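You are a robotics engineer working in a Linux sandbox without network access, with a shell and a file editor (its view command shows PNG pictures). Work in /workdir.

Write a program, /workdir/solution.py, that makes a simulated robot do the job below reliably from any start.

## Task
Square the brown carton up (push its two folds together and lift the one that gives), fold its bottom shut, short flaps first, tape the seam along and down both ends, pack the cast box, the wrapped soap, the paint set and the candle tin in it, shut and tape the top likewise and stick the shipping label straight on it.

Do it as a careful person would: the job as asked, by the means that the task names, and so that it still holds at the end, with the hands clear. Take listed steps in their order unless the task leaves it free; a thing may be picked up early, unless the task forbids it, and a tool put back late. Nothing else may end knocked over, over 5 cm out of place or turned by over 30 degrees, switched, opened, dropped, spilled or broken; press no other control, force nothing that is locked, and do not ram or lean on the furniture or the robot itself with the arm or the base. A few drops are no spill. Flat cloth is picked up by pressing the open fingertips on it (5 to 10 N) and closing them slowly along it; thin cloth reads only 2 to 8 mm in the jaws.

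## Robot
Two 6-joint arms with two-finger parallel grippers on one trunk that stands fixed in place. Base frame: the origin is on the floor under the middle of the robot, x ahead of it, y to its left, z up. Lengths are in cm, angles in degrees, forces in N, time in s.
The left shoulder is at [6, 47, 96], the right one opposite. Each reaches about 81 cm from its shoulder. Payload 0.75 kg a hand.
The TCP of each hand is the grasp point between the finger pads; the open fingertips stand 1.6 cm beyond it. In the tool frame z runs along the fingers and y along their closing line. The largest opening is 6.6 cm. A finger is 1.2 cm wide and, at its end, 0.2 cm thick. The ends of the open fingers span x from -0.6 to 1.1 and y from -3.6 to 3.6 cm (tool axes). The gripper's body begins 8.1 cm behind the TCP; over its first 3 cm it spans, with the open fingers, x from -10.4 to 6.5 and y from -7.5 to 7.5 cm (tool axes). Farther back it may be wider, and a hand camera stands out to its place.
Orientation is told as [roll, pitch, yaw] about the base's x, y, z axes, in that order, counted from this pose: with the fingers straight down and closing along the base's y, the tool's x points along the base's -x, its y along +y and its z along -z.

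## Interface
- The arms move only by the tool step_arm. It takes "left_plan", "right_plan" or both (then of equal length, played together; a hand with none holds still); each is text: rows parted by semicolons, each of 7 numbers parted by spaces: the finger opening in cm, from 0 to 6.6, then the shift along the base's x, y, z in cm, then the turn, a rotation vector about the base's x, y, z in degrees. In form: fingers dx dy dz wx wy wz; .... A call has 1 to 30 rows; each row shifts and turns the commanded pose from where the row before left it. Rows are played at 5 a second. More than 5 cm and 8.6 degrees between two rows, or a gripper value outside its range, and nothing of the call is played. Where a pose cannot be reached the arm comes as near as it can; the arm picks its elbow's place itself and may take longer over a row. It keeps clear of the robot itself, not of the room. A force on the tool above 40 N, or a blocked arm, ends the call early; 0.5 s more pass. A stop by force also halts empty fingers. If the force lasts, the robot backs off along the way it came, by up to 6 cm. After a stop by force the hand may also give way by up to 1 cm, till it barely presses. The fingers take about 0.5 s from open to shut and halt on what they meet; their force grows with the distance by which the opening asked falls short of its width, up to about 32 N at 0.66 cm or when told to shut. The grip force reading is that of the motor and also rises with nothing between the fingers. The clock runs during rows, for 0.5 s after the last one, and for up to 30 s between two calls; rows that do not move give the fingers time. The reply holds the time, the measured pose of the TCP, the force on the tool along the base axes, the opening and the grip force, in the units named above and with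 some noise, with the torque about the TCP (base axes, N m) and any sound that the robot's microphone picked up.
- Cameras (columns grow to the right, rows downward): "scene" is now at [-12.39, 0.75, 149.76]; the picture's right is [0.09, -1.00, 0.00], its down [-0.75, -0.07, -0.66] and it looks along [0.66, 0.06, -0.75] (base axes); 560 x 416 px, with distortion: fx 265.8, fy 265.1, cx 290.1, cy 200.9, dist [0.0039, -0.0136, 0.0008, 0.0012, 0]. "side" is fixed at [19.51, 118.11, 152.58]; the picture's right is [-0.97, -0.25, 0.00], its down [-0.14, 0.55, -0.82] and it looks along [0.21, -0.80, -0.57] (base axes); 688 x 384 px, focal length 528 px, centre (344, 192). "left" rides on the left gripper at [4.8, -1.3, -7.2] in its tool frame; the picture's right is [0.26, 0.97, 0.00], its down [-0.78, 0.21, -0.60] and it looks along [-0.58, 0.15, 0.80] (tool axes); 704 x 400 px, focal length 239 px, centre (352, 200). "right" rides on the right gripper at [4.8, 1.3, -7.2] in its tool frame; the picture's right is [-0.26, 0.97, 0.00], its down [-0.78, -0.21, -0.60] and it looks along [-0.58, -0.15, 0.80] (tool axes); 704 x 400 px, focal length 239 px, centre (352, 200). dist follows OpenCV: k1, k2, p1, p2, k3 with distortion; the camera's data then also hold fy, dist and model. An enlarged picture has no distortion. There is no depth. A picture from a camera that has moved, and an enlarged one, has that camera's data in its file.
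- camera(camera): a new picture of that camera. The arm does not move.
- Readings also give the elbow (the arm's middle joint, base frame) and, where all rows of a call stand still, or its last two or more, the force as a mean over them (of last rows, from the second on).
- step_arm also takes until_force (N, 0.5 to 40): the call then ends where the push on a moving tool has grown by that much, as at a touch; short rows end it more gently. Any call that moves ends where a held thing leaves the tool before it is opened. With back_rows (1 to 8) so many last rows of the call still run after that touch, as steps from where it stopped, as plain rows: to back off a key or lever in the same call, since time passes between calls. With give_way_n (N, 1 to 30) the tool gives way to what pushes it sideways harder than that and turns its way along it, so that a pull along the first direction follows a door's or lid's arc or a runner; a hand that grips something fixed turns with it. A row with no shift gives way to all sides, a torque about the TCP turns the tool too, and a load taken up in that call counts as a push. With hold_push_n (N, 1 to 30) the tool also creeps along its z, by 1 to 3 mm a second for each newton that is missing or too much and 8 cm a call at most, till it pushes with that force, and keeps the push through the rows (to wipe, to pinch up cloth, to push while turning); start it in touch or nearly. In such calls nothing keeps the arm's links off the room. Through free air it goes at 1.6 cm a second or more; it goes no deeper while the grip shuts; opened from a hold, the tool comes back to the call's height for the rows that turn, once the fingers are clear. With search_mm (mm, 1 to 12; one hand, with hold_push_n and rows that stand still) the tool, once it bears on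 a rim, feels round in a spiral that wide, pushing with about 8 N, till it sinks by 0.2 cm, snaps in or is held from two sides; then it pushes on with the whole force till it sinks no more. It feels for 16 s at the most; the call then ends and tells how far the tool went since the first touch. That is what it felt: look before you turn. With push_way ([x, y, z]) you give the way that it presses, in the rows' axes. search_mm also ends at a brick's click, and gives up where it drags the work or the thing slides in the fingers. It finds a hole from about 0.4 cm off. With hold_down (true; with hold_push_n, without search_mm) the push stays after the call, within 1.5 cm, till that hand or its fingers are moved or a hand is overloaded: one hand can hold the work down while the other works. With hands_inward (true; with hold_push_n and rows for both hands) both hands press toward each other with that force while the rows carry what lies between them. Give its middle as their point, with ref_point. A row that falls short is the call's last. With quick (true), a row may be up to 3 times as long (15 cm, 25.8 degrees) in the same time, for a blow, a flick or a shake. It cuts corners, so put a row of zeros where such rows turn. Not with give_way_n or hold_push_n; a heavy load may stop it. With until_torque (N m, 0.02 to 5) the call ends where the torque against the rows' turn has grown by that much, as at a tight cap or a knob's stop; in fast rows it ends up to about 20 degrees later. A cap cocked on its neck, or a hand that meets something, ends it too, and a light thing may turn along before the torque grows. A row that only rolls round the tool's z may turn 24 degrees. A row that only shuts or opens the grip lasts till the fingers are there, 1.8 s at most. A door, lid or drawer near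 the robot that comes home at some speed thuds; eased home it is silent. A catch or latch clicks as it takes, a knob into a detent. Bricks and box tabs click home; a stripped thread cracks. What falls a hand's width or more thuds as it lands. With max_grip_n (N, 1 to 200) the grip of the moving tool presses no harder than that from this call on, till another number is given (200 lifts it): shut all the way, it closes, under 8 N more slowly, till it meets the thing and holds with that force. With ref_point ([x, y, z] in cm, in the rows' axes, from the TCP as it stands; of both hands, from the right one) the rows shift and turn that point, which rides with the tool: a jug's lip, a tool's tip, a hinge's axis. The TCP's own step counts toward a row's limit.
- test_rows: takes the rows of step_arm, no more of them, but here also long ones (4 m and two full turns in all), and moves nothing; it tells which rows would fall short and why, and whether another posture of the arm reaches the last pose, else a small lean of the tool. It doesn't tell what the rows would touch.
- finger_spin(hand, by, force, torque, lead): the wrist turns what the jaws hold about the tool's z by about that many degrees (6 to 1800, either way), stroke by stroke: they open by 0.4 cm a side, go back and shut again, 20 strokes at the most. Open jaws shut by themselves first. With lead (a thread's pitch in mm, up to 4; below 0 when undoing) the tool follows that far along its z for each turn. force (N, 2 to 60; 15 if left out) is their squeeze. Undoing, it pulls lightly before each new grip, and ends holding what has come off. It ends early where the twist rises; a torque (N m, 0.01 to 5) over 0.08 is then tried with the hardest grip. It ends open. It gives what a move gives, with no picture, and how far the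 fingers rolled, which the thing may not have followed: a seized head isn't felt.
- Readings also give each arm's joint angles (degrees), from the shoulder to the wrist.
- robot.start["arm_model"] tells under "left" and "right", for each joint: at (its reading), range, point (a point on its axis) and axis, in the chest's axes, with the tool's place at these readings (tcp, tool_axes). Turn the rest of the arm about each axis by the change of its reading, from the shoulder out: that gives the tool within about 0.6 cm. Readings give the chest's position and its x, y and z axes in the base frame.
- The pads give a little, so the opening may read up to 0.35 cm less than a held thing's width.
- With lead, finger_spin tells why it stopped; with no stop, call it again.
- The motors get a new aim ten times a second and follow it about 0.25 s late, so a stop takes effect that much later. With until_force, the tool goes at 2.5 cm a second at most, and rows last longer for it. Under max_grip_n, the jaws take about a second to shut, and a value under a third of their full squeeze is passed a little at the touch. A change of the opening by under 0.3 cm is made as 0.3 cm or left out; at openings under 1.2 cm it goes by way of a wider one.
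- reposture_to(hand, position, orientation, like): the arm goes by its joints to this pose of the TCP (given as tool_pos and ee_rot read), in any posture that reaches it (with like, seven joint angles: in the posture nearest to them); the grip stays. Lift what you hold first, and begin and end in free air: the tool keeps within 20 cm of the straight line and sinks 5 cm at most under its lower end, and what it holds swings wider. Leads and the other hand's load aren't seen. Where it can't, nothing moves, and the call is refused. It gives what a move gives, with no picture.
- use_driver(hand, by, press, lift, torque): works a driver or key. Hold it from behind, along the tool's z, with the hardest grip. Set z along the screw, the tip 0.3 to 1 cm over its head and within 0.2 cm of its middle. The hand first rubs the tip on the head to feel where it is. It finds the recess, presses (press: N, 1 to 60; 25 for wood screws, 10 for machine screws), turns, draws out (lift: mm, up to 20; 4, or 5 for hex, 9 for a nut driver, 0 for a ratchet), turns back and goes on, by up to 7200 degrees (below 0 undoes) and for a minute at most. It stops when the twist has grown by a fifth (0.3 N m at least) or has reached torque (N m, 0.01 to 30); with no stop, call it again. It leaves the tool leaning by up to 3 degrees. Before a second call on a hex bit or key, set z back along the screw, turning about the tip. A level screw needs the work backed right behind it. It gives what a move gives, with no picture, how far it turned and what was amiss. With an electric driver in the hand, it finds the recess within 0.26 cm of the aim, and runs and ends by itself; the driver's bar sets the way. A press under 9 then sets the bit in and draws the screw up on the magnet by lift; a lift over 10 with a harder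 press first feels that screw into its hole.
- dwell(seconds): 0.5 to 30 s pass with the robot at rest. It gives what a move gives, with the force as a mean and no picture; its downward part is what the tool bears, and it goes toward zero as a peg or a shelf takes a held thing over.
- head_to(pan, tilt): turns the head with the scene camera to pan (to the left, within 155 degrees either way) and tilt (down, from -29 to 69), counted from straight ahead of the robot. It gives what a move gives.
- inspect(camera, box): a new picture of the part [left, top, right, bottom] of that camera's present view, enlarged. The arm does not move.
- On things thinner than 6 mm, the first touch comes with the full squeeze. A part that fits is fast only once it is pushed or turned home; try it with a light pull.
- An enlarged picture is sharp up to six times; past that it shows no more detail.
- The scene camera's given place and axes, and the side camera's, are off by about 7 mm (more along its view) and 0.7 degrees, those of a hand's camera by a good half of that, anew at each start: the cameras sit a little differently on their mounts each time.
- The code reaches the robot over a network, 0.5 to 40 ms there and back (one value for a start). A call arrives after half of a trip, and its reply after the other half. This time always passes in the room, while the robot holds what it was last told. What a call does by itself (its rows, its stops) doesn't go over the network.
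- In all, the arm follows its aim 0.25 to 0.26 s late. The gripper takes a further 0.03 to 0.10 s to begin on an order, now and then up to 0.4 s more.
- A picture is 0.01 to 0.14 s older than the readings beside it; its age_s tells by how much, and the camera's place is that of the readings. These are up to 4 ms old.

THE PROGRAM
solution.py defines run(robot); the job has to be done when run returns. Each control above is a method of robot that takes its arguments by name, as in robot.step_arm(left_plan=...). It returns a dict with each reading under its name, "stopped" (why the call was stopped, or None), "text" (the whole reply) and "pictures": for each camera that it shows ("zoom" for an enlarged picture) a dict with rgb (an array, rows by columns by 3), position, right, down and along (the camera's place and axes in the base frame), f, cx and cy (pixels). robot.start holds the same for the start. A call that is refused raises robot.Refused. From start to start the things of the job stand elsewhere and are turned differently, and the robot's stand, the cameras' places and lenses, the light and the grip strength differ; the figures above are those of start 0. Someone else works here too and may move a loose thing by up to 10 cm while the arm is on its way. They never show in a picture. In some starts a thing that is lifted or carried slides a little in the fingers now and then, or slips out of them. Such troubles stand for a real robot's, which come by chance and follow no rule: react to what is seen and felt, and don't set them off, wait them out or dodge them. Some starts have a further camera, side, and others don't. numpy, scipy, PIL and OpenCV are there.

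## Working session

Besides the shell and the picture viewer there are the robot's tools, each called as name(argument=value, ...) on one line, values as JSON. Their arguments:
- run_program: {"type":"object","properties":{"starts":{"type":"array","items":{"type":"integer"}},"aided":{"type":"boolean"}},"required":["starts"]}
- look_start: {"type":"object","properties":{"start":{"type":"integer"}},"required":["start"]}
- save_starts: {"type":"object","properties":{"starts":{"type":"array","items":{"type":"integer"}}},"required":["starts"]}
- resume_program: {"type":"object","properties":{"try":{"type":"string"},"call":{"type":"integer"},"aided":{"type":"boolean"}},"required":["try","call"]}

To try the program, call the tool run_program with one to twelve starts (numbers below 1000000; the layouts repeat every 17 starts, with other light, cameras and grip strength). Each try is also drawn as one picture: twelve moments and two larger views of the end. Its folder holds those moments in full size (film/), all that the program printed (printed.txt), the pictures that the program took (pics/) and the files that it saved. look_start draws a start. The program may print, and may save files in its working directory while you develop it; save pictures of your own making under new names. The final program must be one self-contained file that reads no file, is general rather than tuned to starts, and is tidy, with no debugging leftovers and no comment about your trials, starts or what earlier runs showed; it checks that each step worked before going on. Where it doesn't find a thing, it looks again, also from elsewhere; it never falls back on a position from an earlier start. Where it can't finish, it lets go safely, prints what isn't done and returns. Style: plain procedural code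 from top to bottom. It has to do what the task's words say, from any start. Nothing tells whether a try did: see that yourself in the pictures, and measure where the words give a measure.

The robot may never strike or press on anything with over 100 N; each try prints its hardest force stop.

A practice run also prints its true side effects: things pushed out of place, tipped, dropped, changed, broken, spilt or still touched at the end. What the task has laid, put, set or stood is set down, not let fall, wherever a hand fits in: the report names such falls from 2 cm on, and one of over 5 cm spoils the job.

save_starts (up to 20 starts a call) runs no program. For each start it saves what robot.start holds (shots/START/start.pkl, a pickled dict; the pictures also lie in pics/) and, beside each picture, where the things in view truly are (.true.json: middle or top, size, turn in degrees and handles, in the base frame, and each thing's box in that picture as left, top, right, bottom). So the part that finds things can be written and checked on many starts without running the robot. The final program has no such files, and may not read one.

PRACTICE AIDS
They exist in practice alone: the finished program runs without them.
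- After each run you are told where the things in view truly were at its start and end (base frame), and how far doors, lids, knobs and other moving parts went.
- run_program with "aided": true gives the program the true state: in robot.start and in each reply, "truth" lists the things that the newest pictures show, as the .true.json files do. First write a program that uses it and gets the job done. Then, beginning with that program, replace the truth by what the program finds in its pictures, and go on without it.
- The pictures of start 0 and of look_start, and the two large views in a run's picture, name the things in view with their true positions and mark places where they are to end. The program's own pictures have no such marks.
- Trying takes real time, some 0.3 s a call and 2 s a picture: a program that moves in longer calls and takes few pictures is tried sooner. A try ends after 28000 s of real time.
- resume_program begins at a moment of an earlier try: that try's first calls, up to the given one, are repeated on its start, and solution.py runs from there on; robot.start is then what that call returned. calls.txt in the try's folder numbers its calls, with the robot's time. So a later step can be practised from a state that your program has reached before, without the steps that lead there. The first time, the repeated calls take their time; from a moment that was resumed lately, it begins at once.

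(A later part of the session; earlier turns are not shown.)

```bash
cd /workdir; ./lg 'saw\|cal \|table' 180
```

```text
#### runs/066_start136
 27 == 1 look  t=36 wall=77
 30 == 2 square  t=36 wall=90
 31   tube 2 [42.97 10.12 11.16] err [ 0.07  0.12 -0.84] [0.97 0.86 0.75 0.74 0.71 0.72 0.68 0.65]  | [42.9, 10.0, 74.2] -78.0 0
 31   chose (array([42.97, 10.12, 11.16]), array([45.29, -1.66, 11.16])) room 1.2
 34 down l [40.7 22.2 74.2] err [ 0.1 -0.1  0.2] F [-1.  1.  3.] w 0.0
 34 down r [ 48.3 -16.8  74.3] err [-0.   0.   0.2] F [-7. -5.  7.] w 6.61
 34 down fbf=0 kbf=0 lbf=0 ftf=0 ktf=0 ltf=0 kw=178 lw=2 | [42.9, 10.0, 74.2] -78.0 0
 36 in l [40.6 21.5 74.1] err [-0.1  0.2 -0.1] F [-6.  6.  6.] w 0.0
 36 in r [ 48.4 -15.7  74.3] err [ 0.4 -0.6  0.1] F [-5. -7.  5.] w 6.61
 36 in fbf=0 kbf=0 lbf=0 ftf=0 ktf=0 ltf=0 kw=178 lw=2 | [42.9, 10.1, 74.2] -79.0 0
 39 108 l [43.6 10.5 74.3] err [ 0.5  1.  -0.1] F [-4. 14.  7.] w 0.0
 39 108 r [48.1 -9.9 88.7] err [ 1.4 -1.3  1.5] F [-11. -23.  17.] w 6.61
 39 108 fbf=1 kbf=0 lbf=0 ftf=1 ktf=0 ltf=0 kw=78 lw=102 | [44.8, -1.3, 74.6] -84.0 2
 40 off r [47.  -8.4 87.2] err [ 0.4  0.2 -0. ] F [-3. -2.  1.] w 6.61
 40 off fbf=1 kbf=0 lbf=-0 ftf=1 ktf=0 ltf=-0 kw=113 lw=67 | [42.1, 8.4, 74.2] -79.0 0
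 41 140 r [45.8 -2.9 82.7] err [ 0.3 -0.3 -0.2] F [-7. -7.  3.] w 6.61
 41 140 fbf=1 kbf=0 lbf=-0 ftf=1 ktf=0 ltf=1 kw=142 lw=38 | [40.0, 19.5, 74.2] -79.0 0
 45   tube 72 [38.99 13.18  0.64] err [-1.01 -6.32 -9.36] [0.58 0.61 0.61 0.68 0.66 0.68 0.68 0.68] lbf=-0 ltf=1 lw=42 | [40.0, 19.5, 74.2] -80.0 0
 45   chose (array([38.99, 13.18,  0.64]), array([38.99, 13.18,  0.64])) room -1.0
 48 down l [39.3 25.2 75. ] err [ 0.4 -0.4  1. ] F [-9.  5. 18.] w 0.0
 48 down r [38.9 -4.1 87.1] err [-0.3  0.1 -0.2] F [1. 1. 2.] w 6.61
 48 down fbf=0 kbf=0 lbf=-0 rbf=-0 ftf=0 ltf=-0 kw=178 lw=2 rw=2 | [40.4, 19.6, 74.2] -80.0 0
 50 in l [39.2 24.4 75. ] err [ 0.3 -0.1  0.2] F [-3.  4.  5.] w 0.0
 50 in r [39.  -2.2 87.1] err [-0.2  0.1 -0.1] F [-5. -6.  0.] w 6.61
 50 in fbf=0 kbf=0 lbf=-0 rbf=-0 ftf=0 ltf=-0 kw=178 lw=2 rw=2 | [40.3, 19.0, 74.2] -80.0 0
 51 108 l [39.1 24.5 75.6] err [ 0.3 -0.1  0.6] F [-7.  1. 16.] w 0.0
 51 108 r [38.8  6.1 86.8] err [-0.3  0.  -0.5] F [-5. -7.  1.] w 6.61
 51 108 fbf=0 kbf=0 lbf=-0 rbf=-0 ftf=0 ltf=-0 kw=174 lw=6 rw=6 | [40.2, 18.9, 74.2] -80.0 0
 52 off r [38.8  6.2 86.8] err [-0.2  0.1 -0.4] F [-4. -5.  0.] w 6.61
 52 off fbf=0 kbf=0 lbf=-0 rbf=-0 ktf=0 rtf=0 kw=170 lw=10 rw=10 | [40.2, 19.0, 74.2] -80.0 0
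 53 140 r [38.8 12.1 82.3] err [-0.3 -0.  -0.6] F [-6. -7.  1.] w 6.61
 53 140 fbf=0 kbf=0 lbf=-0 rbf=-0 ftf=0 ktf=0 kw=170 lw=10 rw=10 | [40.2, 19.0, 74.2] -80.0 0
 57   tube 15 [39.69 19.04  9.44] err [-0.51  0.04 -0.56] [0.89 0.97 0.82 0.74 0.72 0.72 0.68 0.62]  | [40.2, 19.0, 74.2] -80.0 0
 57   chose (array([39.69, 19.04,  9.44]), array([40.19, 16.08,  9.44])) room -2.1
 60 down l [38.  30.9 74.5] err [ 0.3 -0.4  0.4] F [-4. -2.  8.] w 0.0
 60 down r [43.9 -7.3 77.6] err [-0.2 -0.1 -0.1] F [ 2. -1.  3.] w 6.61
 60 down fbf=0 kbf=0 lbf=-0 rbf=-0 ftf=0 ktf=0 ltf=-0 kw=170 lw=10 | [40.2, 19.0, 74.2] -80.0 0
 62 in l [38.2 30.2 74.4] err [ 0.3 -0.1  0. ] F [-4.  2.  3.] w 0.0
 62 in r [43.8 -5.4 77.5] err [-0.   0.  -0.1] F [-5. -5.  2.] w 6.61
 62 in fbf=0 kbf=0 lbf=-0 rbf=-0 ftf=0 ktf=0 ltf=-0 kw=170 lw=10 | [40.3, 18.9, 74.2] -80.0 0
 64 108 l [39.3 27.1 75.6] err [ 1.  -0.2  1. ] F [-9.  2. 24.] w 0.0
 64 108 r [41.5  9.3 86.7] err [ 0.1  0.2 -0.6] F [ -7. -10.   0.] w 6.61
 64 108 fbf=0 kbf=0 lbf=-0 rbf=-0 ftf=0 ktf=0 ltf=-0 kw=168 lw=12 | [40.8, 16.0, 74.2] -80.0 0
 65 off r [41.5  9.3 86.7] err [ 0.2  0.2 -0.5] F [-6. -7.  0.] w 6.61
 65 off fbf=0 kbf=0 lbf=-0 rbf=-0 ftf=0 ktf=0 ltf=-0 kw=168 lw=12 | [40.8, 16.0, 74.2] -80.0 0
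 66 140 r [40.4 15.1 82.2] err [ 0.   0.  -0.7] F [ -7. -10.   1.] w 6.61
 66 140 fbf=0 kbf=0 lbf=-0 rbf=-0 ftf=0 ktf=0 ltf=-0 kw=168 lw=12 | [40.8, 16.0, 74.2] -80.0 0
 70   tube 15 [40.33 16.14  9.67] err [-0.47  0.14 -0.33] [0.84 0.98 0.82 0.73 0.72 0.73 0.69 0.67]  | [40.8, 16.0, 74.2] -80.0 0
 70   chose (array([40.33, 16.14,  9.67]), array([40.83, 13.19,  9.67])) room -0.9
 73 down l [38.  28.2 74.1] err [-0.2 -0.2  0.1] F [-6.  3.  8.] w 0.0
 73 down r [ 44.9 -10.3  77.7] err [ 0.1 -0.2  0. ] F [-1.  0.  2.] w 6.61
 73 down fbf=0 kbf=0 lbf=-0 rbf=-0 ftf=0 ktf=0 ltf=-0 kw=168 lw=12 | [40.8, 16.0, 74.2] -80.0 0
 75 in l [38.7 27.4 74.1] err [0.3 0.  0. ] F [-5.  6.  7.] w 0.0
 75 in r [44.4 -8.5 77.7] err [-0.1 -0.1 -0. ] F [-6. -4.  2.] w 6.61
 75 in fbf=0 kbf=0 lbf=-0 rbf=-0 ftf=0 ktf=0 ltf=-0 kw=170 lw=10 | [40.9, 16.0, 74.2] -80.0 0
 77 108 l [39.5 24.3 75.6] err [ 0.6 -0.1  1.2] F [-11.   5.  31.] w 0.0
 77 108 r [42.   6.2 86.8] err [-0.   0.  -0.4] F [-7. -8.  0.] w 6.61
 77 108 fbf=0 kbf=0 lbf=-0 rbf=-0 ftf=0 ktf=0 ltf=-0 kw=166 lw=14 | [41.4, 13.0, 74.2] -80.0 0
 78 off r [42.1  6.4 86.9] err [ 0.1  0.2 -0.4] F [-5. -7.  1.] w 6.61
 78 off fbf=0 kbf=0 lbf=-0 rbf=-0 ftf=0 ktf=0 ltf=-0 kw=166 lw=14 | [41.4, 13.0, 74.2] -80.0 0
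 79 140 r [41.2 12.2 82.4] err [ 0.2 -0.  -0.4] F [ -9. -10.   1.] w 6.61
 79 140 fbf=0 kbf=0 lbf=-0 rbf=-0 ftf=0 ktf=0 ltf=-0 kw=166 lw=14 | [41.4, 13.0, 74.2] -80.0 0
 83   tube 15 [41.03 13.05  9.55] err [-0.37  0.05 -0.45] [0.82 0.97 0.83 0.73 0.74 0.7  0.68 0.69]  | [41.4, 13.0, 74.2] -80.0 0
 83   chose (array([41.03, 13.05,  9.55]), array([42.52,  4.17,  9.55])) room 0.6
 86 down l [39.1 25.1 74.2] err [ 0.1 -0.2  0.2] F [-4.  2.  3.] w 0.0
 86 down r [ 45.3 -13.1  77.4] err [-0.1  0.1 -0.3] F [2. 1. 3.] w 6.61
 86 down fbf=0 kbf=0 lbf=-0 rbf=-0 ftf=0 ktf=0 ltf=-0 kw=166 lw=14 | [41.4, 13.0, 74.2] -80.0 0
 88 in l [39.5 24.8 74.1] err [ 0.4  0.5 -0.1] F [-6. 11.  5.] w 0.0
 88 in r [ 46.  -12.3  77.4] err [ 0.8 -0.9 -0.3] F [ -5. -12.   4.] w 6.61
 88 in fbf=0 kbf=0 lbf=-0 rbf=-0 ftf=0 ktf=0 ltf=-0 kw=166 lw=14 | [41.4, 13.3, 74.2] -81.0 0
 90 108 l [41.6 16.6 74.4] err [ 0.9  1.2 -0. ] F [-2. 19.  7.] w 0.0
 90 108 r [45.3 -4.  88.8] err [ 1.6 -1.2  1.6] F [-11. -27.  19.] w 6.61
 90 108 fbf=1 kbf=0 lbf=-0 rbf=-0 ftf=0 ktf=0 ltf=-0 kw=77 lw=103 | [43.2, 4.5, 74.6] -83.0 2
 91 off r [44.2 -2.4 87.2] err [ 0.5  0.4 -0. ] F [1. 0. 2.] w 6.61
 91 off fbf=1 kbf=0 lbf=-0 rbf=-0 ftf=0 ktf=0 ltf=-0 kw=107 lw=73 | [41.2, 13.1, 74.2] -80.0 0
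 92 140 r [42.9  3.2 82.3] err [ 0.2  0.  -0.5] F [-7. -7.  1.] w 6.61
 92 140 fbf=1 kbf=0 lbf=-0 rbf=-0 ftf=0 ktf=0 ltf=-0 kw=114 lw=66 | [40.2, 18.6, 74.2] -80.0 0
 96   tube 60 [39.84 17.81  8.45] err [-0.26 -1.59 -1.55] [0.72 0.64 0.67 0.84 0.91 0.78 0.76 0.7 ] lbf=-0 ltf=-0 lw=50 | [40.1, 19.4, 74.2] -80.0 0
 96   chose (array([39.84, 17.81,  8.45]), array([40.28, 14.84,  8.45])) room -1.9
 99 down l [38.2 29.8 74.8] err [ 0.2 -0.2  0.8] F [-11.   4.  19.] w 0.0
 99 down r [42.9 -2.1 86. ] err [ 0.1 -0.1 -0.1] F [2. 2. 2.] w 6.61
 99 down fbf=1 kbf=0 lbf=-0 rbf=-0 ftf=0 ltf=-0 kw=157 lw=23 rw=23 | [40.2, 19.3, 74.2] -80.0 0
101 in l [38.5 29.2 74.9] err [0.3 0.1 0.2] F [-4.  3.  4.] w 0.0
101 in r [42.8  0.  86.1] err [0.3 0.2 0.1] F [-6. -7.  0.] w 6.61
101 in kbf=0 lbf=-0 rbf=-0 ktf=0 ltf=-0 rtf=0 kw=156 lw=24 rw=24 | [40.5, 18.7, 74.2] -81.0 0
103 108 l [39.1 26.1 75.6] err [ 0.5 -0.   0.7] F [-9.  2. 16.] w 0.0
103 108 r [41.6  8.  86.9] err [ 0.2  0.2 -0.3] F [-7. -8.  1.] w 6.61
103 108 fbf=1 kbf=0 lbf=-0 ftf=0 ktf=0 ltf=-0 kw=152 lw=28 rw=28 | [40.9, 15.5, 74.2] -81.0 0
104 off r [41.5  8.1 87. ] err [ 0.2  0.3 -0.2] F [-6. -5.  0.] w 6.61
104 off fbf=1 kbf=0 lbf=-0 rbf=-0 ktf=0 rtf=0 kw=152 lw=28 rw=28 | [40.9, 15.5, 74.2] -81.0 0
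105 140 r [40.6 14.  82.5] err [ 0.2  0.1 -0.4] F [-6. -8.  1.] w 6.61
105 140 fbf=1 kbf=0 lbf=-0 ftf=0 ktf=0 ltf=-0 kw=152 lw=28 rw=28 | [40.9, 15.5, 74.2] -81.0 0
109   tube 30 [40.54 15.54  9.31] err [-0.36  0.04  0.31] [0.79 0.82 0.97 0.82 0.73 0.72 0.7  0.66]  | [40.9, 15.5, 74.2] -81.0 0
109   chose (array([40.54, 15.54,  9.31]), array([41.03, 12.58,  9.31])) room -0.9
112 down l [38.5 27.8 74.1] err [-0.1 -0.   0.1] F [-5.  2.  5.] w 0.0
112 down r [44.5 -9.4 81. ] err [-0.1 -0.2 -0. ] F [1. 1. 1.] w 6.61
112 down fbf=1 kbf=0 lbf=-0 rbf=-0 ftf=0 ktf=0 ltf=-0 kw=152 lw=28 | [40.9, 15.5, 74.2] -81.0 0
114 in l [39.  27.4 74.1] err [0.3 0.6 0. ] F [-9. 12.  7.] w 0.0
114 in r [45.1 -8.4 81.1] err [ 0.8 -0.9  0.1] F [ -7. -15.   6.] w 6.61
114 in fbf=1 kbf=0 lbf=-0 rbf=-0 ftf=0 ktf=0 ltf=-0 kw=150 lw=30 | [41.2, 15.9, 74.2] -80.0 0
116 108 l [39.7 24.6 74.4] err [0.5 0.7 0. ] F [-2. 10.  6.] w 0.0
116 108 r [44.4  3.5 86.5] err [ 2.3 -2.1 -0.8] F [ -5. -23.   4.] w 6.61
116 108 fbf=3 kbf=0 lbf=-0 rbf=-0 ftf=0 ktf=0 ltf=-0 kw=82 lw=98 | [41.2, 13.1, 75.0] -83.0 7
117 off r [42.3  5.4 86.7] err [ 0.1 -0.1 -0.5] F [-4. -5.  2.] w 6.61
117 off fbf=1 kbf=0 lbf=-0 rbf=-0 ftf=0 ktf=0 ltf=-0 kw=103 lw=77 | [41.8, 25.7, 87.4] -63.0 55
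118 140 r [41.4 11.3 82.2] err [ 0.2 -0.3 -0.7] F [ -8. -11.   1.] w 6.61
118 140 fbf=1 kbf=0 lbf=-0 rbf=1 ftf=0 ktf=0 ltf=-0 kw=85 lw=95 | [38.6, 28.6, 85.3] -65.0 61
121 FAILED Trouble('the carton does not square up') fbf=1 lbf=0 ftf=-1 ktf=0 ltf=-1 kw=124 lw=56 | [36.7, 23.5, 88.4] -113.0 110
121 Traceback (most recent call last):
  File "/workdir/dev/spy.py", line 49, in drive
    log('== %d %s  t=%.0f wall=%.0f'%(i,names[i],D.clock,time.time()-t0)); steps[i][1]()
                                                                           ~~~~~~~~~~~^^
  File "solution.py", line 868, in square_up
    raise Trouble("the carton does not square up")
<run_path>.Trouble: the carton does not square up

#### runs/066_start139
 27 == 1 look  t=35 wall=75
 30 == 2 square  t=35 wall=86
 31   tube 2 [ 39.07 -15.36  25.65] err [-0.43 -0.06 -0.35] [0.99 0.83 0.75 0.72 0.72 0.79 0.75 0.73] kbf=0 rbf=-0 rw=2 | [39.5, -15.3, 74.2] -64.0 0
 31   chose (array([ 31.5 , -10.5 ,  25.65]), array([ 36.69, -21.32,   4.65])) room 0.6
 34 on r [ 45.8 -28.3  74.9] err [0.4 0.1 0.6] F [-2. -2. 13.] w 6.55
 34 on fbf=-0 kbf=0 rbf=-0 ftf=0 ktf=0 rtf=0 kw=178 lw=2 rw=2 | [39.6, -15.3, 74.6] -64.0 2
 35 dragged r [ 38.  -23.6  75.1] err [ 1.1 -0.5  0.8] F [ 8. -5. 11.] w 6.61
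 35 dragged fbf=0 kbf=0 rbf=-0 ftf=2 ktf=0 rtf=0 kw=178 lw=2 rw=2 | [35.0, -12.4, 74.2] -75.0 0
 38   tube 2 [ 34.36 -12.16  13.41] err [-0.34  0.04 -0.59] [0.92 0.77 0.71 0.66 0.7  0.67 0.65 0.65] kbf=0 rbf=-0 kw=178 rw=2 | [34.7, -12.2, 74.2] -76.0 0
 38   chose (array([ 34.36, -12.16,  13.41]), array([ 36.45, -20.91,   5.41])) room -0.4
 41 down l [31.6 -0.  74.2] err [0.1 0.1 0.2] F [-5.  5.  4.] w 0.0
 41 down r [ 41.1 -38.9  74. ] err [ 0.3  0.  -0. ] F [-4. -0.  3.] w 6.61
 41 down lbf=0 rbf=-0 ltf=-1 rtf=0 kw=178 lw=2 rw=2 | [34.7, -12.2, 74.2] -76.0 0
 43 in l [31.8 -0.8 74.2] err [0.1 0.2 0. ] F [-7. 12.  6.] w 0.0
 43 in r [ 40.6 -37.8  74. ] err [ 0.3 -0.6 -0. ] F [ 5. -6. -0.] w 6.61
 43 in lbf=0 rbf=-0 ftf=1 ltf=-1 rtf=0 kw=178 lw=2 rw=2 | [34.6, -12.0, 74.2] -77.0 0
 46   ! raise_walls<square_up stopped in row 20 (right hand): the force on the tool passed its limit at 40 N (the readin 
 49   tube 45 [ 36.81 -18.71   1.28] err [-0.49 -0.01  0.28] [0.67 0.79 0.81 0.97 0.86 0.74 0.71 0.71] kbf=0 rbf=1 ktf=0 rtf=0 kw=135 rw=45 | [37.3, -18.7, 74.2] -89.0 0
 49   chose (array([ 36.81, -18.71,   1.28]), array([ 36.87, -21.71,   1.28])) room -1.2
 52 down l [36.5 -6.3 74.2] err [-0.1 -0.   0.2] F [-7.  9.  2.] w 0.0
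 52 down r [ 37.2 -41.7  84. ] err [-0.2 -0.1  0.1] F [ 0. -1.  3.] w 6.61
 52 down kbf=0 lbf=0 rbf=1 ftf=1 ltf=-0 rtf=0 kw=135 lw=45 rw=45 | [37.3, -18.7, 74.2] -89.0 0
 54 in l [36.7 -7.2 74.2] err [0.2 0.2 0. ] F [-8. 14.  4.] w 0.0
 54 in r [ 37.2 -40.   84. ] err [-0.1 -0.1  0.1] F [ 5. -4. -0.] w 6.61
 54 in kbf=0 lbf=0 rbf=1 ftf=1 ltf=-0 rtf=0 kw=130 lw=50 rw=50 | [37.5, -18.7, 74.2] -89.0 0
 56 108 l [ 36.7 -10.4  74.4] err [ 0.1 -0.   0.1] F [ 2. -2.  1.] w 0.0
 56 108 r [ 36.9 -29.   87.3] err [-0.1 -0.2  0.1] F [ 0. -2.  3.] w 6.61
 56 108 fbf=1 lbf=0 rbf=1 ftf=1 ltf=-0 rtf=0 kw=121 lw=59 rw=59 | [37.7, -19.9, 81.0] -89.0 39
 57 off r [ 36.9 -29.   87.3] err [-0.2 -0.2  0. ] F [-1. -1.  1.] w 6.61
 57 off fbf=1 kbf=0 rbf=1 ftf=1 ktf=0 rtf=0 kw=121 lw=59 rw=59 | [37.7, -19.9, 81.0] -89.0 38
 58 140 r [ 36.9 -22.9  82.9] err [ 0.  -0.2 -0. ] F [-4. -3.  2.] w 6.61
 58 140 kbf=0 lbf=0 rbf=1 ktf=0 ltf=-0 rtf=0 kw=125 lw=55 rw=55 | [37.5, -7.1, 75.5] -89.0 7
 62   tube 45 [36.81 -7.15  0.41] err [-0.59 -0.05  0.41] [0.75 0.77 0.85 0.99 0.81 0.71 0.7  0.68] kbf=0 rbf=1 kw=138 rw=42 | [37.4, -7.1, 74.2] -90.0 0
 62   chose (array([36.81, -7.15,  0.41]), array([36.81, -7.15,  0.41])) room -3.2
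 63   ! travel<raise_walls stopped in row 21 (left hand): the force on the tool passed its limit at 40 N (the reading 
 66   tube 45 [36.75 -7.15  0.51] err [-0.65 -0.05  0.51] [0.77 0.78 0.85 0.99 0.81 0.72 0.71 0.7 ] kbf=0 rbf=1 kw=138 rw=42 | [37.4, -7.1, 74.2] -90.0 0
 66   chose (array([36.75, -7.15,  0.51]), array([36.75, -7.15,  0.51])) room -3.2
 67   ! travel<raise_walls stopped in row 21 (left hand): the force on the tool passed its limit at 40 N (the reading 
 70   tube 45 [36.75 -7.15  0.51] err [-0.65 -0.05  0.51] [0.77 0.78 0.86 0.99 0.81 0.71 0.71 0.7 ] kbf=0 rbf=1 kw=138 rw=42 | [37.4, -7.1, 74.2] -90.0 0
 70   chose (array([36.75, -7.15,  0.51]), array([36.75, -7.15,  0.51])) room -3.2
 71   ! travel<raise_walls stopped in row 20 (left hand): the force on the tool passed its limit at 40 N (the reading 
 74   tube 45 [36.75 -7.09  0.51] err [-0.65  0.01  0.51] [0.77 0.79 0.84 0.99 0.81 0.71 0.71 0.7 ] kbf=0 rbf=1 kw=138 rw=42 | [37.4, -7.1, 74.2] -90.0 0
 74   chose (array([36.75, -7.09,  0.51]), array([36.75, -7.09,  0.51])) room -3.2
 75   ! travel<raise_walls stopped in row 20 (left hand): the force on the tool passed its limit at 40 N (the reading 
 77 FAILED Trouble('the carton does not square up') kbf=0 rbf=1 kw=138 rw=42 | [37.4, -7.1, 74.2] -90.0 0
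 77 Traceback (most recent call last):
  File "/workdir/dev/spy.py", line 49, in drive
    log('== %d %s  t=%.0f wall=%.0f'%(i,names[i],D.clock,time.time()-t0)); steps[i][1]()
                                                                           ~~~~~~~~~~~^^
  File "solution.py", line 868, in square_up
    raise Trouble("the carton does not square up")
<run_path>.Trouble: the carton does not square up

#### runs/066_start141
 27 == 1 look  t=34 wall=72
 30 == 2 square  t=34 wall=82
 31   tube 2 [36.32 -2.36  0.01] err [0.82 0.14 0.01] [0.98 0.88 0.77 0.76 0.64 0.71 0.65 0.65]  | [35.5, -2.5, 74.2] -90.0 0
 31   chose (array([36.32, -2.36,  0.01]), array([36.32, -5.36,  0.01])) room 0.8
 34 down l [36.5 10.1 74.2] err [0.1 0.  0.2] F [-6.  5.  4.] w 0.0
 34 down r [ 36.5 -29.7  74.3] err [0.1 0.2 0.3] F [-7. -6. 16.] w 6.6
 34 down fbf=0 kbf=0 lbf=0 ftf=0 ktf=0 ltf=0 kw=178 lw=2 | [35.5, -2.5, 74.2] -90.0 0
 36 in l [36.7  9.3 74.2] err [0.4 0.3 0. ] F [-6. 12.  8.] w 0.0
 36 in r [ 36.8 -28.5  74.4] err [ 0.4 -0.4  0.1] F [ -3. -11.  11.] w 6.6
 36 in fbf=0 kbf=0 lbf=0 ftf=0 ktf=0 ltf=0 kw=178 lw=2 | [35.1, -2.2, 74.2] -93.0 0
 38   ! raise_walls<square_up stopped in row 27 (right hand): the force on the tool passed its limit at 40 N (the readin 
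 41   tube 45 [35.76 -2.36 -2.79] err [0.26 0.04 0.21] [0.77 0.76 0.87 0.98 0.78 0.69 0.69 0.65]  | [35.5, -2.4, 74.2] -93.0 0
 41   chose (array([35.76, -2.36, -2.79]), array([35.61, -5.36, -2.79])) room 1.2
 44 down l [36.4  9.9 74.2] err [ 0.  -0.1  0.2] F [-5.  7.  8.] w 0.0
 44 down r [ 34.6 -25.2  83.9] err [-0. -0.  0.] F [2. 0. 2.] w 6.6
 44 down fbf=1 kbf=0 lbf=0 rbf=-0 ftf=1 ktf=0 ltf=0 kw=138 lw=42 | [35.5, -2.4, 74.2] -93.0 0
 46 in l [36.6  9.7 74.2] err [ 0.2  0.7 -0. ] F [-10.  20.  12.] w 0.0
 46 in r [ 35.5 -24.1  84.3] err [ 0.7 -0.7  0.4] F [ -7. -18.  14.] w 6.56
 46 in fbf=1 kbf=0 lbf=0 rbf=-0 ftf=2 ktf=0 ltf=0 kw=136 lw=44 | [35.7, -2.0, 74.3] -92.0 2
 48 108 l [36.4  6.1 74.5] err [0.2 0.1 0. ] F [1. 2. 6.] w 0.0
 48 108 r [ 35.5 -12.7  87.2] err [ 0.3 -0.2 -0. ] F [-5. -9.  5.] w 6.6
 48 108 fbf=1 kbf=0 lbf=0 rbf=-0 ftf=1 ktf=0 ltf=0 kw=125 lw=55 | [35.8, -3.7, 80.8] -92.0 37
 49 off r [ 35.5 -12.4  87. ] err [ 0.2  0.1 -0.2] F [-2. -3.  1.] w 6.6
 49 off fbf=1 kbf=0 lbf=0 rbf=-0 ftf=1 ktf=0 ltf=0 kw=126 lw=54 | [35.8, -3.3, 80.7] -93.0 37
 50 140 r [35.7 -6.5 82.5] err [ 0.1 -0.1 -0.4] F [-4. -6.  2.] w 6.6
 50 140 fbf=1 kbf=0 lbf=1 rbf=-0 ftf=1 ktf=0 ltf=0 kw=113 lw=67 | [35.8, 4.1, 78.5] -90.0 23
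 54   tube 45 [36.35  5.2   1.67] err [0.25 0.   0.67] [0.77 0.74 0.85 0.99 0.8  0.72 0.7  0.69]  | [36.1, 5.2, 74.2] -89.0 0
 54   chose (array([36.35,  5.2 ,  1.67]), array([36.62, -3.79,  1.67])) room -0.1
 57 down l [36.  17.5 74.2] err [ 0.  -0.1  0.2] F [-7.  6.  8.] w 0.0
 57 down r [ 36.9 -17.5  83.9] err [-0.1  0.2  0.1] F [2. 0. 3.] w 6.6
 57 down fbf=1 kbf=0 lbf=1 rbf=0 ftf=1 ktf=0 ltf=0 kw=139 lw=41 | [36.1, 5.2, 74.2] -89.0 0
 59 in l [36.3 17.2 74.2] err [0.3 0.6 0. ] F [-8. 15.  9.] w 0.0
 59 in r [ 37.9 -16.5  84.5] err [ 1.  -0.6  0.6] F [ -3. -16.  12.] w 6.6
 59 in fbf=1 kbf=0 lbf=1 rbf=0 ftf=1 ktf=0 ltf=0 kw=136 lw=45 | [36.2, 5.5, 74.2] -89.0 0
 61 108 l [37.5  8.5 74.5] err [1.2 0.9 0. ] F [-0. 18.  8.] w 0.0
 61 108 r [ 38.5 -12.8  86.7] err [ 1.6 -1.9 -0.6] F [ -5. -29.   5.] w 6.6
 61 108 fbf=1 kbf=0 lbf=1 rbf=0 ftf=1 ktf=0 ltf=0 kw=80 lw=100 | [37.2, -3.0, 74.6] -90.0 2
 62 off r [ 37.1 -10.7  87.1] err [ 0.3  0.2 -0.1] F [-4. -4.  1.] w 6.6
 62 off fbf=1 kbf=0 lbf=1 rbf=0 ftf=1 ktf=0 ltf=0 kw=98 lw=82 | [35.9, 9.6, 87.0] -88.0 48
 63 140 r [36.7 -5.  82.5] err [ 0.  -0.1 -0.4] F [-4. -6.  2.] w 6.6
 63 140 fbf=1 kbf=0 lbf=1 rbf=0 ftf=1 ktf=0 ltf=0 kw=82 lw=98 | [35.8, 12.7, 85.2] -88.0 67
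 67   tube 30 [ 40.14  11.43 -12.77] err [  2.84  -0.37 -11.77] [0.65 0.68 0.74 0.74 0.66 0.66 0.64 0.68]  | [37.3, 11.8, 79.0] -91.0 26
 67   chose (array([ 40.14,  11.43, -12.77]), array([37.48, -0.28,  5.23])) room -1.9
 69   ! raise_walls<square_up stopped in row 3 (left hand): the force on the tool passed its limit at 47 N (the readings 
 72   tube 30 [ 40.12  11.36 -13.07] err [  2.82  -0.44 -12.07] [0.74 0.73 0.74 0.74 0.71 0.66 0.65 0.64]  | [37.3, 11.8, 79.0] -91.0 26
 72   chose (array([ 40.12,  11.36, -13.07]), array([37.41, -0.32,  4.93])) room -1.9
 74   ! raise_walls<square_up stopped in row 2 (left hand): the force on the tool passed its limit at 40 N (the readings 
 77   tube 30 [ 40.19  11.48 -13.  ] err [  2.89  -0.32 -12.  ] [0.73 0.73 0.76 0.74 0.71 0.66 0.63 0.7 ]  | [37.3, 11.8, 79.0] -91.0 26
 77   chose (array([ 40.19,  11.48, -13.  ]), array([37.49, -0.22,  5.  ])) room -1.9
 79   ! raise_walls<square_up stopped in row 3 (left hand): the force on the tool passed its limit at 43 N (the readings 
 82   tube 15 [38.87 13.48 -4.28] err [ 1.57  1.68 -3.28] [0.73 0.75 0.75 0.75 0.7  0.67 0.64 0.68]  | [37.3, 11.8, 79.0] -91.0 26
 82   chose (array([38.87, 13.48, -4.28]), array([37.98,  1.52,  4.72])) room -1.7
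 85   ! raise_walls<square_up stopped in row 2 (left hand): the force on the tool passed its limit at 43 N (the readings 
 87 FAILED Trouble('the carton does not square up')  | [37.3, 11.8, 79.0] -91.0 26
 87 Traceback (most recent call last):
  File "/workdir/dev/spy.py", line 49, in drive
    log('== %d %s  t=%.0f wall=%.0f'%(i,names[i],D.clock,time.time()-t0)); steps[i][1]()
                                                                           ~~~~~~~~~~~^^
  File "solution.py", line 868, in square_up
    raise Trouble("the carton does not square up")
<run_path>.Trouble: the carton does not square up

#### runs/066_start146
 27 == 1 look  t=34 wall=76
 30 == 2 square  t=34 wall=87
 31   tube 2 [ 28.86 -16.74  20.76] err [-0.14 -0.24 -1.24] [0.82 0.7  0.64 0.64 0.64 0.67 0.64 0.59] kbf=0 rbf=-0 ktf=0 kw=178 rw=2 | [29.0, -16.5, 74.2] -68.0 0
 31   chose (array([ 31.5 , -15.  ,  20.76]), array([ 31.5 , -15.  ,   4.76])) room 0.1
 34 on r [ 34.2 -30.1  75.1] err [0.2 0.2 0.8] F [-8. -5. 27.] w 6.41
 34 on fbf=-0 kbf=0 rbf=0 ftf=0 ktf=0 ltf=0 kw=178 lw=2 rw=2 | [29.1, -16.4, 74.5] -67.0 2
 35 dragged r [ 38.  -27.5  75.1] err [0.5 0.5 0.8] F [-12.  -7.  21.] w 6.46
 35 dragged fbf=-0 kbf=0 rbf=0 ftf=0 ktf=0 ltf=0 kw=178 lw=2 rw=2 | [32.7, -13.9, 74.6] -66.0 2
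 38   tube 2 [ 32.44 -14.36  22.5 ] err [-0.16 -0.36 -0.5 ] [0.89 0.75 0.67 0.67 0.65 0.69 0.65 0.63] kbf=0 rbf=0 kw=178 rw=2 | [32.6, -14.0, 74.2] -67.0 0
 38   chose (array([ 36. , -12. ,  22.5]), array([ 39.44, -20.31,   4.5 ])) room 0.6
 41 on r [ 38.6 -27.4  75.2] err [0.6 0.3 0.9] F [-5. -3. 18.] w 6.47
 41 on fbf=-0 kbf=0 rbf=0 ftf=0 ktf=0 ltf=0 kw=178 lw=2 rw=2 | [32.7, -14.0, 74.5] -66.0 2
 42 dragged r [ 43.  -24.3  75.2] err [0.7 0.5 0.9] F [-8. -7. 15.] w 6.47
 42 dragged fbf=-0 kbf=0 rbf=0 ftf=0 ktf=0 ltf=0 kw=178 lw=2 rw=2 | [36.7, -11.2, 74.6] -64.0 2
 45   tube 2 [ 36.44 -11.76  24.24] err [-0.16 -0.56 -0.76] [0.94 0.78 0.74 0.7  0.67 0.75 0.71 0.68] kbf=0 rbf=0 | [36.6, -11.2, 74.2] -65.0 0
 45   chose (array([ 36.44, -11.76,  24.24]), array([ 40.13, -19.97,   5.24])) room 0.5
 48 down l [31.4 -0.4 74.3] err [0.  0.  0.2] F [-4.  6.  6.] w 0.0
 48 down r [ 47.7 -36.7  74.3] err [-0.1  0.2  0.3] F [-6. -3.  7.] w 6.53
 48 down fbf=0 lbf=0 rbf=0 ftf=0 ktf=0 ltf=0 kw=178 lw=2 rw=2 | [36.6, -11.2, 74.2] -65.0 0
 50 in l [31.8 -1.2 74.3] err [0.  0.1 0.1] F [-6. 11.  5.] w 0.0
 50 in r [ 47.2 -35.9  74.4] err [ 0.2 -0.7  0.1] F [ 9. -6.  2.] w 6.59
 50 in kbf=0 lbf=0 rbf=0 ftf=0 ktf=0 ltf=0 kw=178 lw=2 rw=2 | [36.6, -11.4, 74.2] -65.0 0
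 53 108 l [40.7 -7.5 74.5] err [1.6 1.1 0.1] F [-1. 16.  3.] w 0.0
 53 108 r [ 41.7 -28.2  88.9] err [ 0.9 -1.2  1.7] F [ -7. -20.  26.] w 6.6
 53 108 fbf=1 lbf=0 rbf=-0 ftf=1 ktf=0 ltf=0 kw=78 lw=102 rw=102 | [40.7, -18.9, 74.6] -91.0 2
 54 off r [ 40.6 -27.1  87.2] err [-0.1 -0.  -0. ] F [ 1. -0.  3.] w 6.6
 54 off kbf=0 lbf=0 rbf=-0 ktf=0 ltf=-0 kw=113 lw=67 rw=67 | [38.4, -9.4, 74.2] -85.0 0
 55 140 r [ 40.2 -21.2  82.9] err [ 0.  -0.2  0.1] F [-4. -3.  2.] w 6.6
 55 140 kbf=0 lbf=0 rbf=-0 ftf=0 ktf=0 ltf=1 kw=112 lw=68 rw=68 | [38.0, -8.1, 75.9] -85.0 9
 59   tube 45 [37.49 -8.39  4.67] err [-0.41 -0.39  0.67] [0.75 0.76 0.81 0.97 0.83 0.75 0.7  0.69] kbf=0 rbf=-0 kw=134 rw=46 | [37.9, -8.0, 74.2] -86.0 0
 59   chose (array([37.49, -8.39,  4.67]), array([ 38.47, -20.35,   4.67])) room -0.5
 62 down l [36.9  3.3 75.3] err [ 0.5 -0.7  1.3] F [-3.  3. 11.] w 0.0
 62 down r [ 39.3 -31.2  84. ] err [-0.   0.   0.1] F [ 1. -1.  3.] w 6.6
 62 down fbf=0 lbf=0 rbf=-0 ftf=0 ktf=0 ltf=1 kw=134 lw=46 rw=46 | [37.9, -8.0, 74.2] -86.0 0
 64 in l [36.7  2.9 75. ] err [ 0.1 -0.1 -0. ] F [-6.  7.  4.] w 0.0
 64 in r [ 39.5 -29.7  84. ] err [ 0.3 -0.2  0.1] F [-5. -2.  2.] w 6.6
 64 in fbf=0 lbf=0 rbf=-0 ftf=0 ktf=0 ltf=1 kw=132 lw=48 rw=48 | [37.9, -7.9, 74.2] -86.0 0
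 66 108 l [38.  -8.9 74.8] err [ 0.4  0.1 -0.5] F [-0. -0.  2.] w 0.0
 66 108 r [ 39.2 -27.7  87.3] err [ 0.1 -0.3  0.1] F [-1. -5.  5.] w 6.6
 66 108 fbf=0 kbf=0 lbf=0 rbf=-0 ftf=0 ltf=1 kw=114 lw=66 rw=66 | [39.1, -18.2, 80.9] -85.0 38
 67 off r [ 39.  -27.4  87.1] err [-0.   0.  -0.1] F [-1. -1.  2.] w 6.6
 67 off fbf=0 kbf=0 rbf=-0 ftf=0 ktf=0 ltf=1 kw=113 lw=67 rw=67 | [39.0, -17.8, 80.8] -85.0 37
 68 140 r [ 38.8 -21.5  82.9] err [ 0.2 -0.1  0.1] F [-3. -3.  2.] w 6.6
 68 140 kbf=0 lbf=0 rbf=-0 ftf=0 ktf=0 ltf=1 kw=122 lw=58 rw=58 | [38.0, -7.5, 76.2] -87.0 10
 72   tube 45 [37.53 -7.91  2.89] err [-0.37 -0.31 -0.11] [0.76 0.77 0.82 0.95 0.81 0.73 0.7  0.7 ] kbf=0 rbf=-0 kw=134 rw=46 | [37.9, -7.6, 74.2] -87.0 0
 72   chose (array([37.53, -7.91,  2.89]), array([ 38.14, -19.89,   2.89])) room -0.5
 75 down l [37.2  3.9 75. ] err [ 0.3 -0.6  1. ] F [-3.  1.  8.] w 0.0
 75 down r [ 38.6 -30.7  84. ] err [-0.1  0.1  0.2] F [ 1. -0.  3.] w 6.6
 75 down fbf=0 lbf=0 rbf=-0 ftf=0 ktf=0 ltf=1 kw=134 lw=46 rw=46 | [37.9, -7.6, 74.2] -87.0 0
 77 in l [37.1  3.5 74.8] err [ 0.1  0.1 -0. ] F [-6.  8.  3.] w 0.0
 77 in r [ 38.9 -29.2  84.1] err [ 0.3 -0.2  0.2] F [-5. -4.  4.] w 6.6
 77 in fbf=0 lbf=0 rbf=-0 ftf=0 ktf=0 ltf=2 kw=131 lw=49 rw=49 | [37.9, -7.5, 74.2] -87.0 0
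 79 108 l [37.8 -8.3 74.7] err [ 0.3  0.2 -0.4] F [ 1. -1.  0.] w 0.0
 79 108 r [ 38.5 -27.2  87.3] err [ 0.  -0.2  0. ] F [-5. -3.  2.] w 6.6
 79 108 fbf=0 kbf=0 lbf=0 rbf=-0 ftf=0 ltf=2 kw=115 lw=65 rw=65 | [38.7, -17.6, 80.8] -87.0 38
 80 off r [ 38.6 -27.   87.3] err [ 0.1 -0.   0.1] F [-3. -2.  3.] w 6.6
 80 off fbf=0 kbf=0 rbf=-0 ftf=0 ktf=0 ltf=1 kw=114 lw=66 rw=66 | [38.8, -17.4, 80.9] -87.0 38
 81 140 r [ 38.4 -21.   82.9] err [ 0.2 -0.1  0.1] F [-4. -4.  2.] w 6.6
 81 140 kbf=0 lbf=0 rbf=-0 ftf=0 ktf=0 ltf=2 kw=121 lw=59 rw=59 | [38.0, -7.1, 76.2] -89.0 11
 85   tube 45 [37.64 -7.63  0.39] err [-0.26 -0.33 -0.61] [0.77 0.79 0.81 0.98 0.79 0.75 0.7  0.7 ] kbf=0 rbf=-0 kw=134 rw=46 | [37.9, -7.3, 74.2] -89.0 0
 85   chose (array([37.64, -7.63,  0.39]), array([ 37.68, -13.63,   5.39])) room -0.5
 88 down l [37.9  4.4 74.6] err [ 0.3 -0.4  0.6] F [-4.  3.  7.] w 0.0
 88 down r [ 37.7 -30.6  83.9] err [-0.1 -0.   0.1] F [ 1. -0.  3.] w 6.6
 88 down fbf=0 lbf=0 rbf=-0 ftf=0 ltf=2 kw=134 lw=46 rw=46 | [37.9, -7.3, 74.2] -89.0 0
 90 in l [37.7  4.  74.3] err [ 0.1  0.2 -0.2] F [-6. 10.  4.] w 0.0
 90 in r [ 38.  -29.   84.1] err [ 0.2 -0.3  0.1] F [-6. -8.  8.] w 6.6
 90 in fbf=0 lbf=0 rbf=-0 ftf=0 ktf=0 ltf=2 kw=132 lw=48 rw=48 | [38.1, -7.2, 74.2] -89.0 0
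 92 108 l [36.5 -2.8 75.5] err [-0.1 -0.5  0.8] F [-2. -1. 14.] w 0.0
 92 108 r [ 38.9 -21.2  87.5] err [ 0.6 -0.5  0.3] F [ -5. -11.   8.] w 6.6
 92 108 fbf=0 lbf=0 rbf=-0 ftf=0 ktf=0 ltf=2 kw=128 lw=52 rw=52 | [38.4, -11.7, 80.9] -84.0 38
 93 off r [ 38.7 -20.6  87.3] err [0.3 0.1 0.1] F [-3. -2.  2.] w 6.6
 93 off fbf=0 kbf=0 rbf=-0 ftf=0 ktf=0 ltf=1 kw=127 lw=53 rw=53 | [38.2, -11.0, 80.8] -84.0 38
 94 140 r [ 38.3 -15.6  82.8] err [ 0.5 -0.9 -0. ] F [ -8. -17.   8.] w 6.5
 94 140 fbf=0 lbf=0 rbf=-0 ftf=-2 ktf=0 ltf=3 kw=113 lw=67 rw=67 | [37.6, -4.8, 78.7] -85.0 24
 98   tube 45 [36.68 -5.51  2.76] err [-0.42 -0.31  0.76] [0.78 0.77 0.81 0.95 0.83 0.75 0.69 0.68] kbf=0 rbf=-0 rw=46 | [37.1, -5.2, 74.2] -88.0 0
 98   chose (array([36.68, -5.51,  2.76]), array([36.68, -5.51,  2.76])) room -2.2
101 down l [36.5  6.3 75. ] err [ 0.4 -0.6  1. ] F [-2.  2.  9.] w 0.0
101 down r [ 37.7 -28.5  83.8] err [-0.1 -0.1 -0. ] F [ 1. -1.  2.] w 6.6
101 down fbf=0 lbf=0 rbf=-0 ftf=-0 ktf=0 ltf=1 kw=134 lw=46 rw=46 | [37.1, -5.2, 74.2] -88.0 0
103 in l [36.2  5.9 74.8] err [0.1 0.  0. ] F [-6.  9.  4.] w 0.0
103 in r [ 38.  -26.9  84. ] err [ 0.3 -0.3  0.2] F [-6. -8.  5.] w 6.55
103 in fbf=0 lbf=0 rbf=-0 ftf=0 ktf=0 ltf=1 kw=132 lw=48 rw=48 | [37.1, -5.1, 74.2] -88.0 0
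105 108 l [36.4  5.6 75.8] err [ 0.3 -0.3  0.7] F [ 0. -1.  9.] w 0.0
105 108 r [ 37.4 -13.1  87.3] err [ 0.4 -0.5  0. ] F [ -5. -10.   6.] w 6.6
105 108 fbf=0 kbf=0 lbf=0 rbf=-0 ftf=0 ltf=1 kw=127 lw=53 rw=53 | [37.3, -3.5, 80.8] -86.0 38
106 off r [ 37.3 -12.7  87.2] err [ 0.3 -0.1 -0. ] F [-6. -8.  4.] w 6.6
106 off fbf=0 kbf=0 rbf=-0 ftf=-1 ktf=0 ltf=3 kw=127 lw=53 rw=53 | [37.2, -3.1, 80.8] -87.0 37
107 140 r [37.2 -7.1 82.5] err [ 0.4 -0.6 -0.3] F [-5. -8.  4.] w 6.58
107 140 fbf=0 kbf=0 lbf=0 rbf=-0 ftf=-1 ktf=0 kw=113 lw=67 rw=67 | [36.9, 4.2, 78.5] -93.0 23
110 FAILED Trouble('the carton does not square up')  | [36.5, 3.8, 74.2] -95.0 0
110 Traceback (most recent call last):
  File "/workdir/dev/spy.py", line 49, in drive
    log('== %d %s  t=%.0f wall=%.0f'%(i,names[i],D.clock,time.time()-t0)); steps[i][1]()
                                                                           ~~~~~~~~~~~^^
  File "solution.py", line 868, in square_up
    raise Trouble("the carton does not square up")
<run_path>.Trouble: the carton does not square up
```

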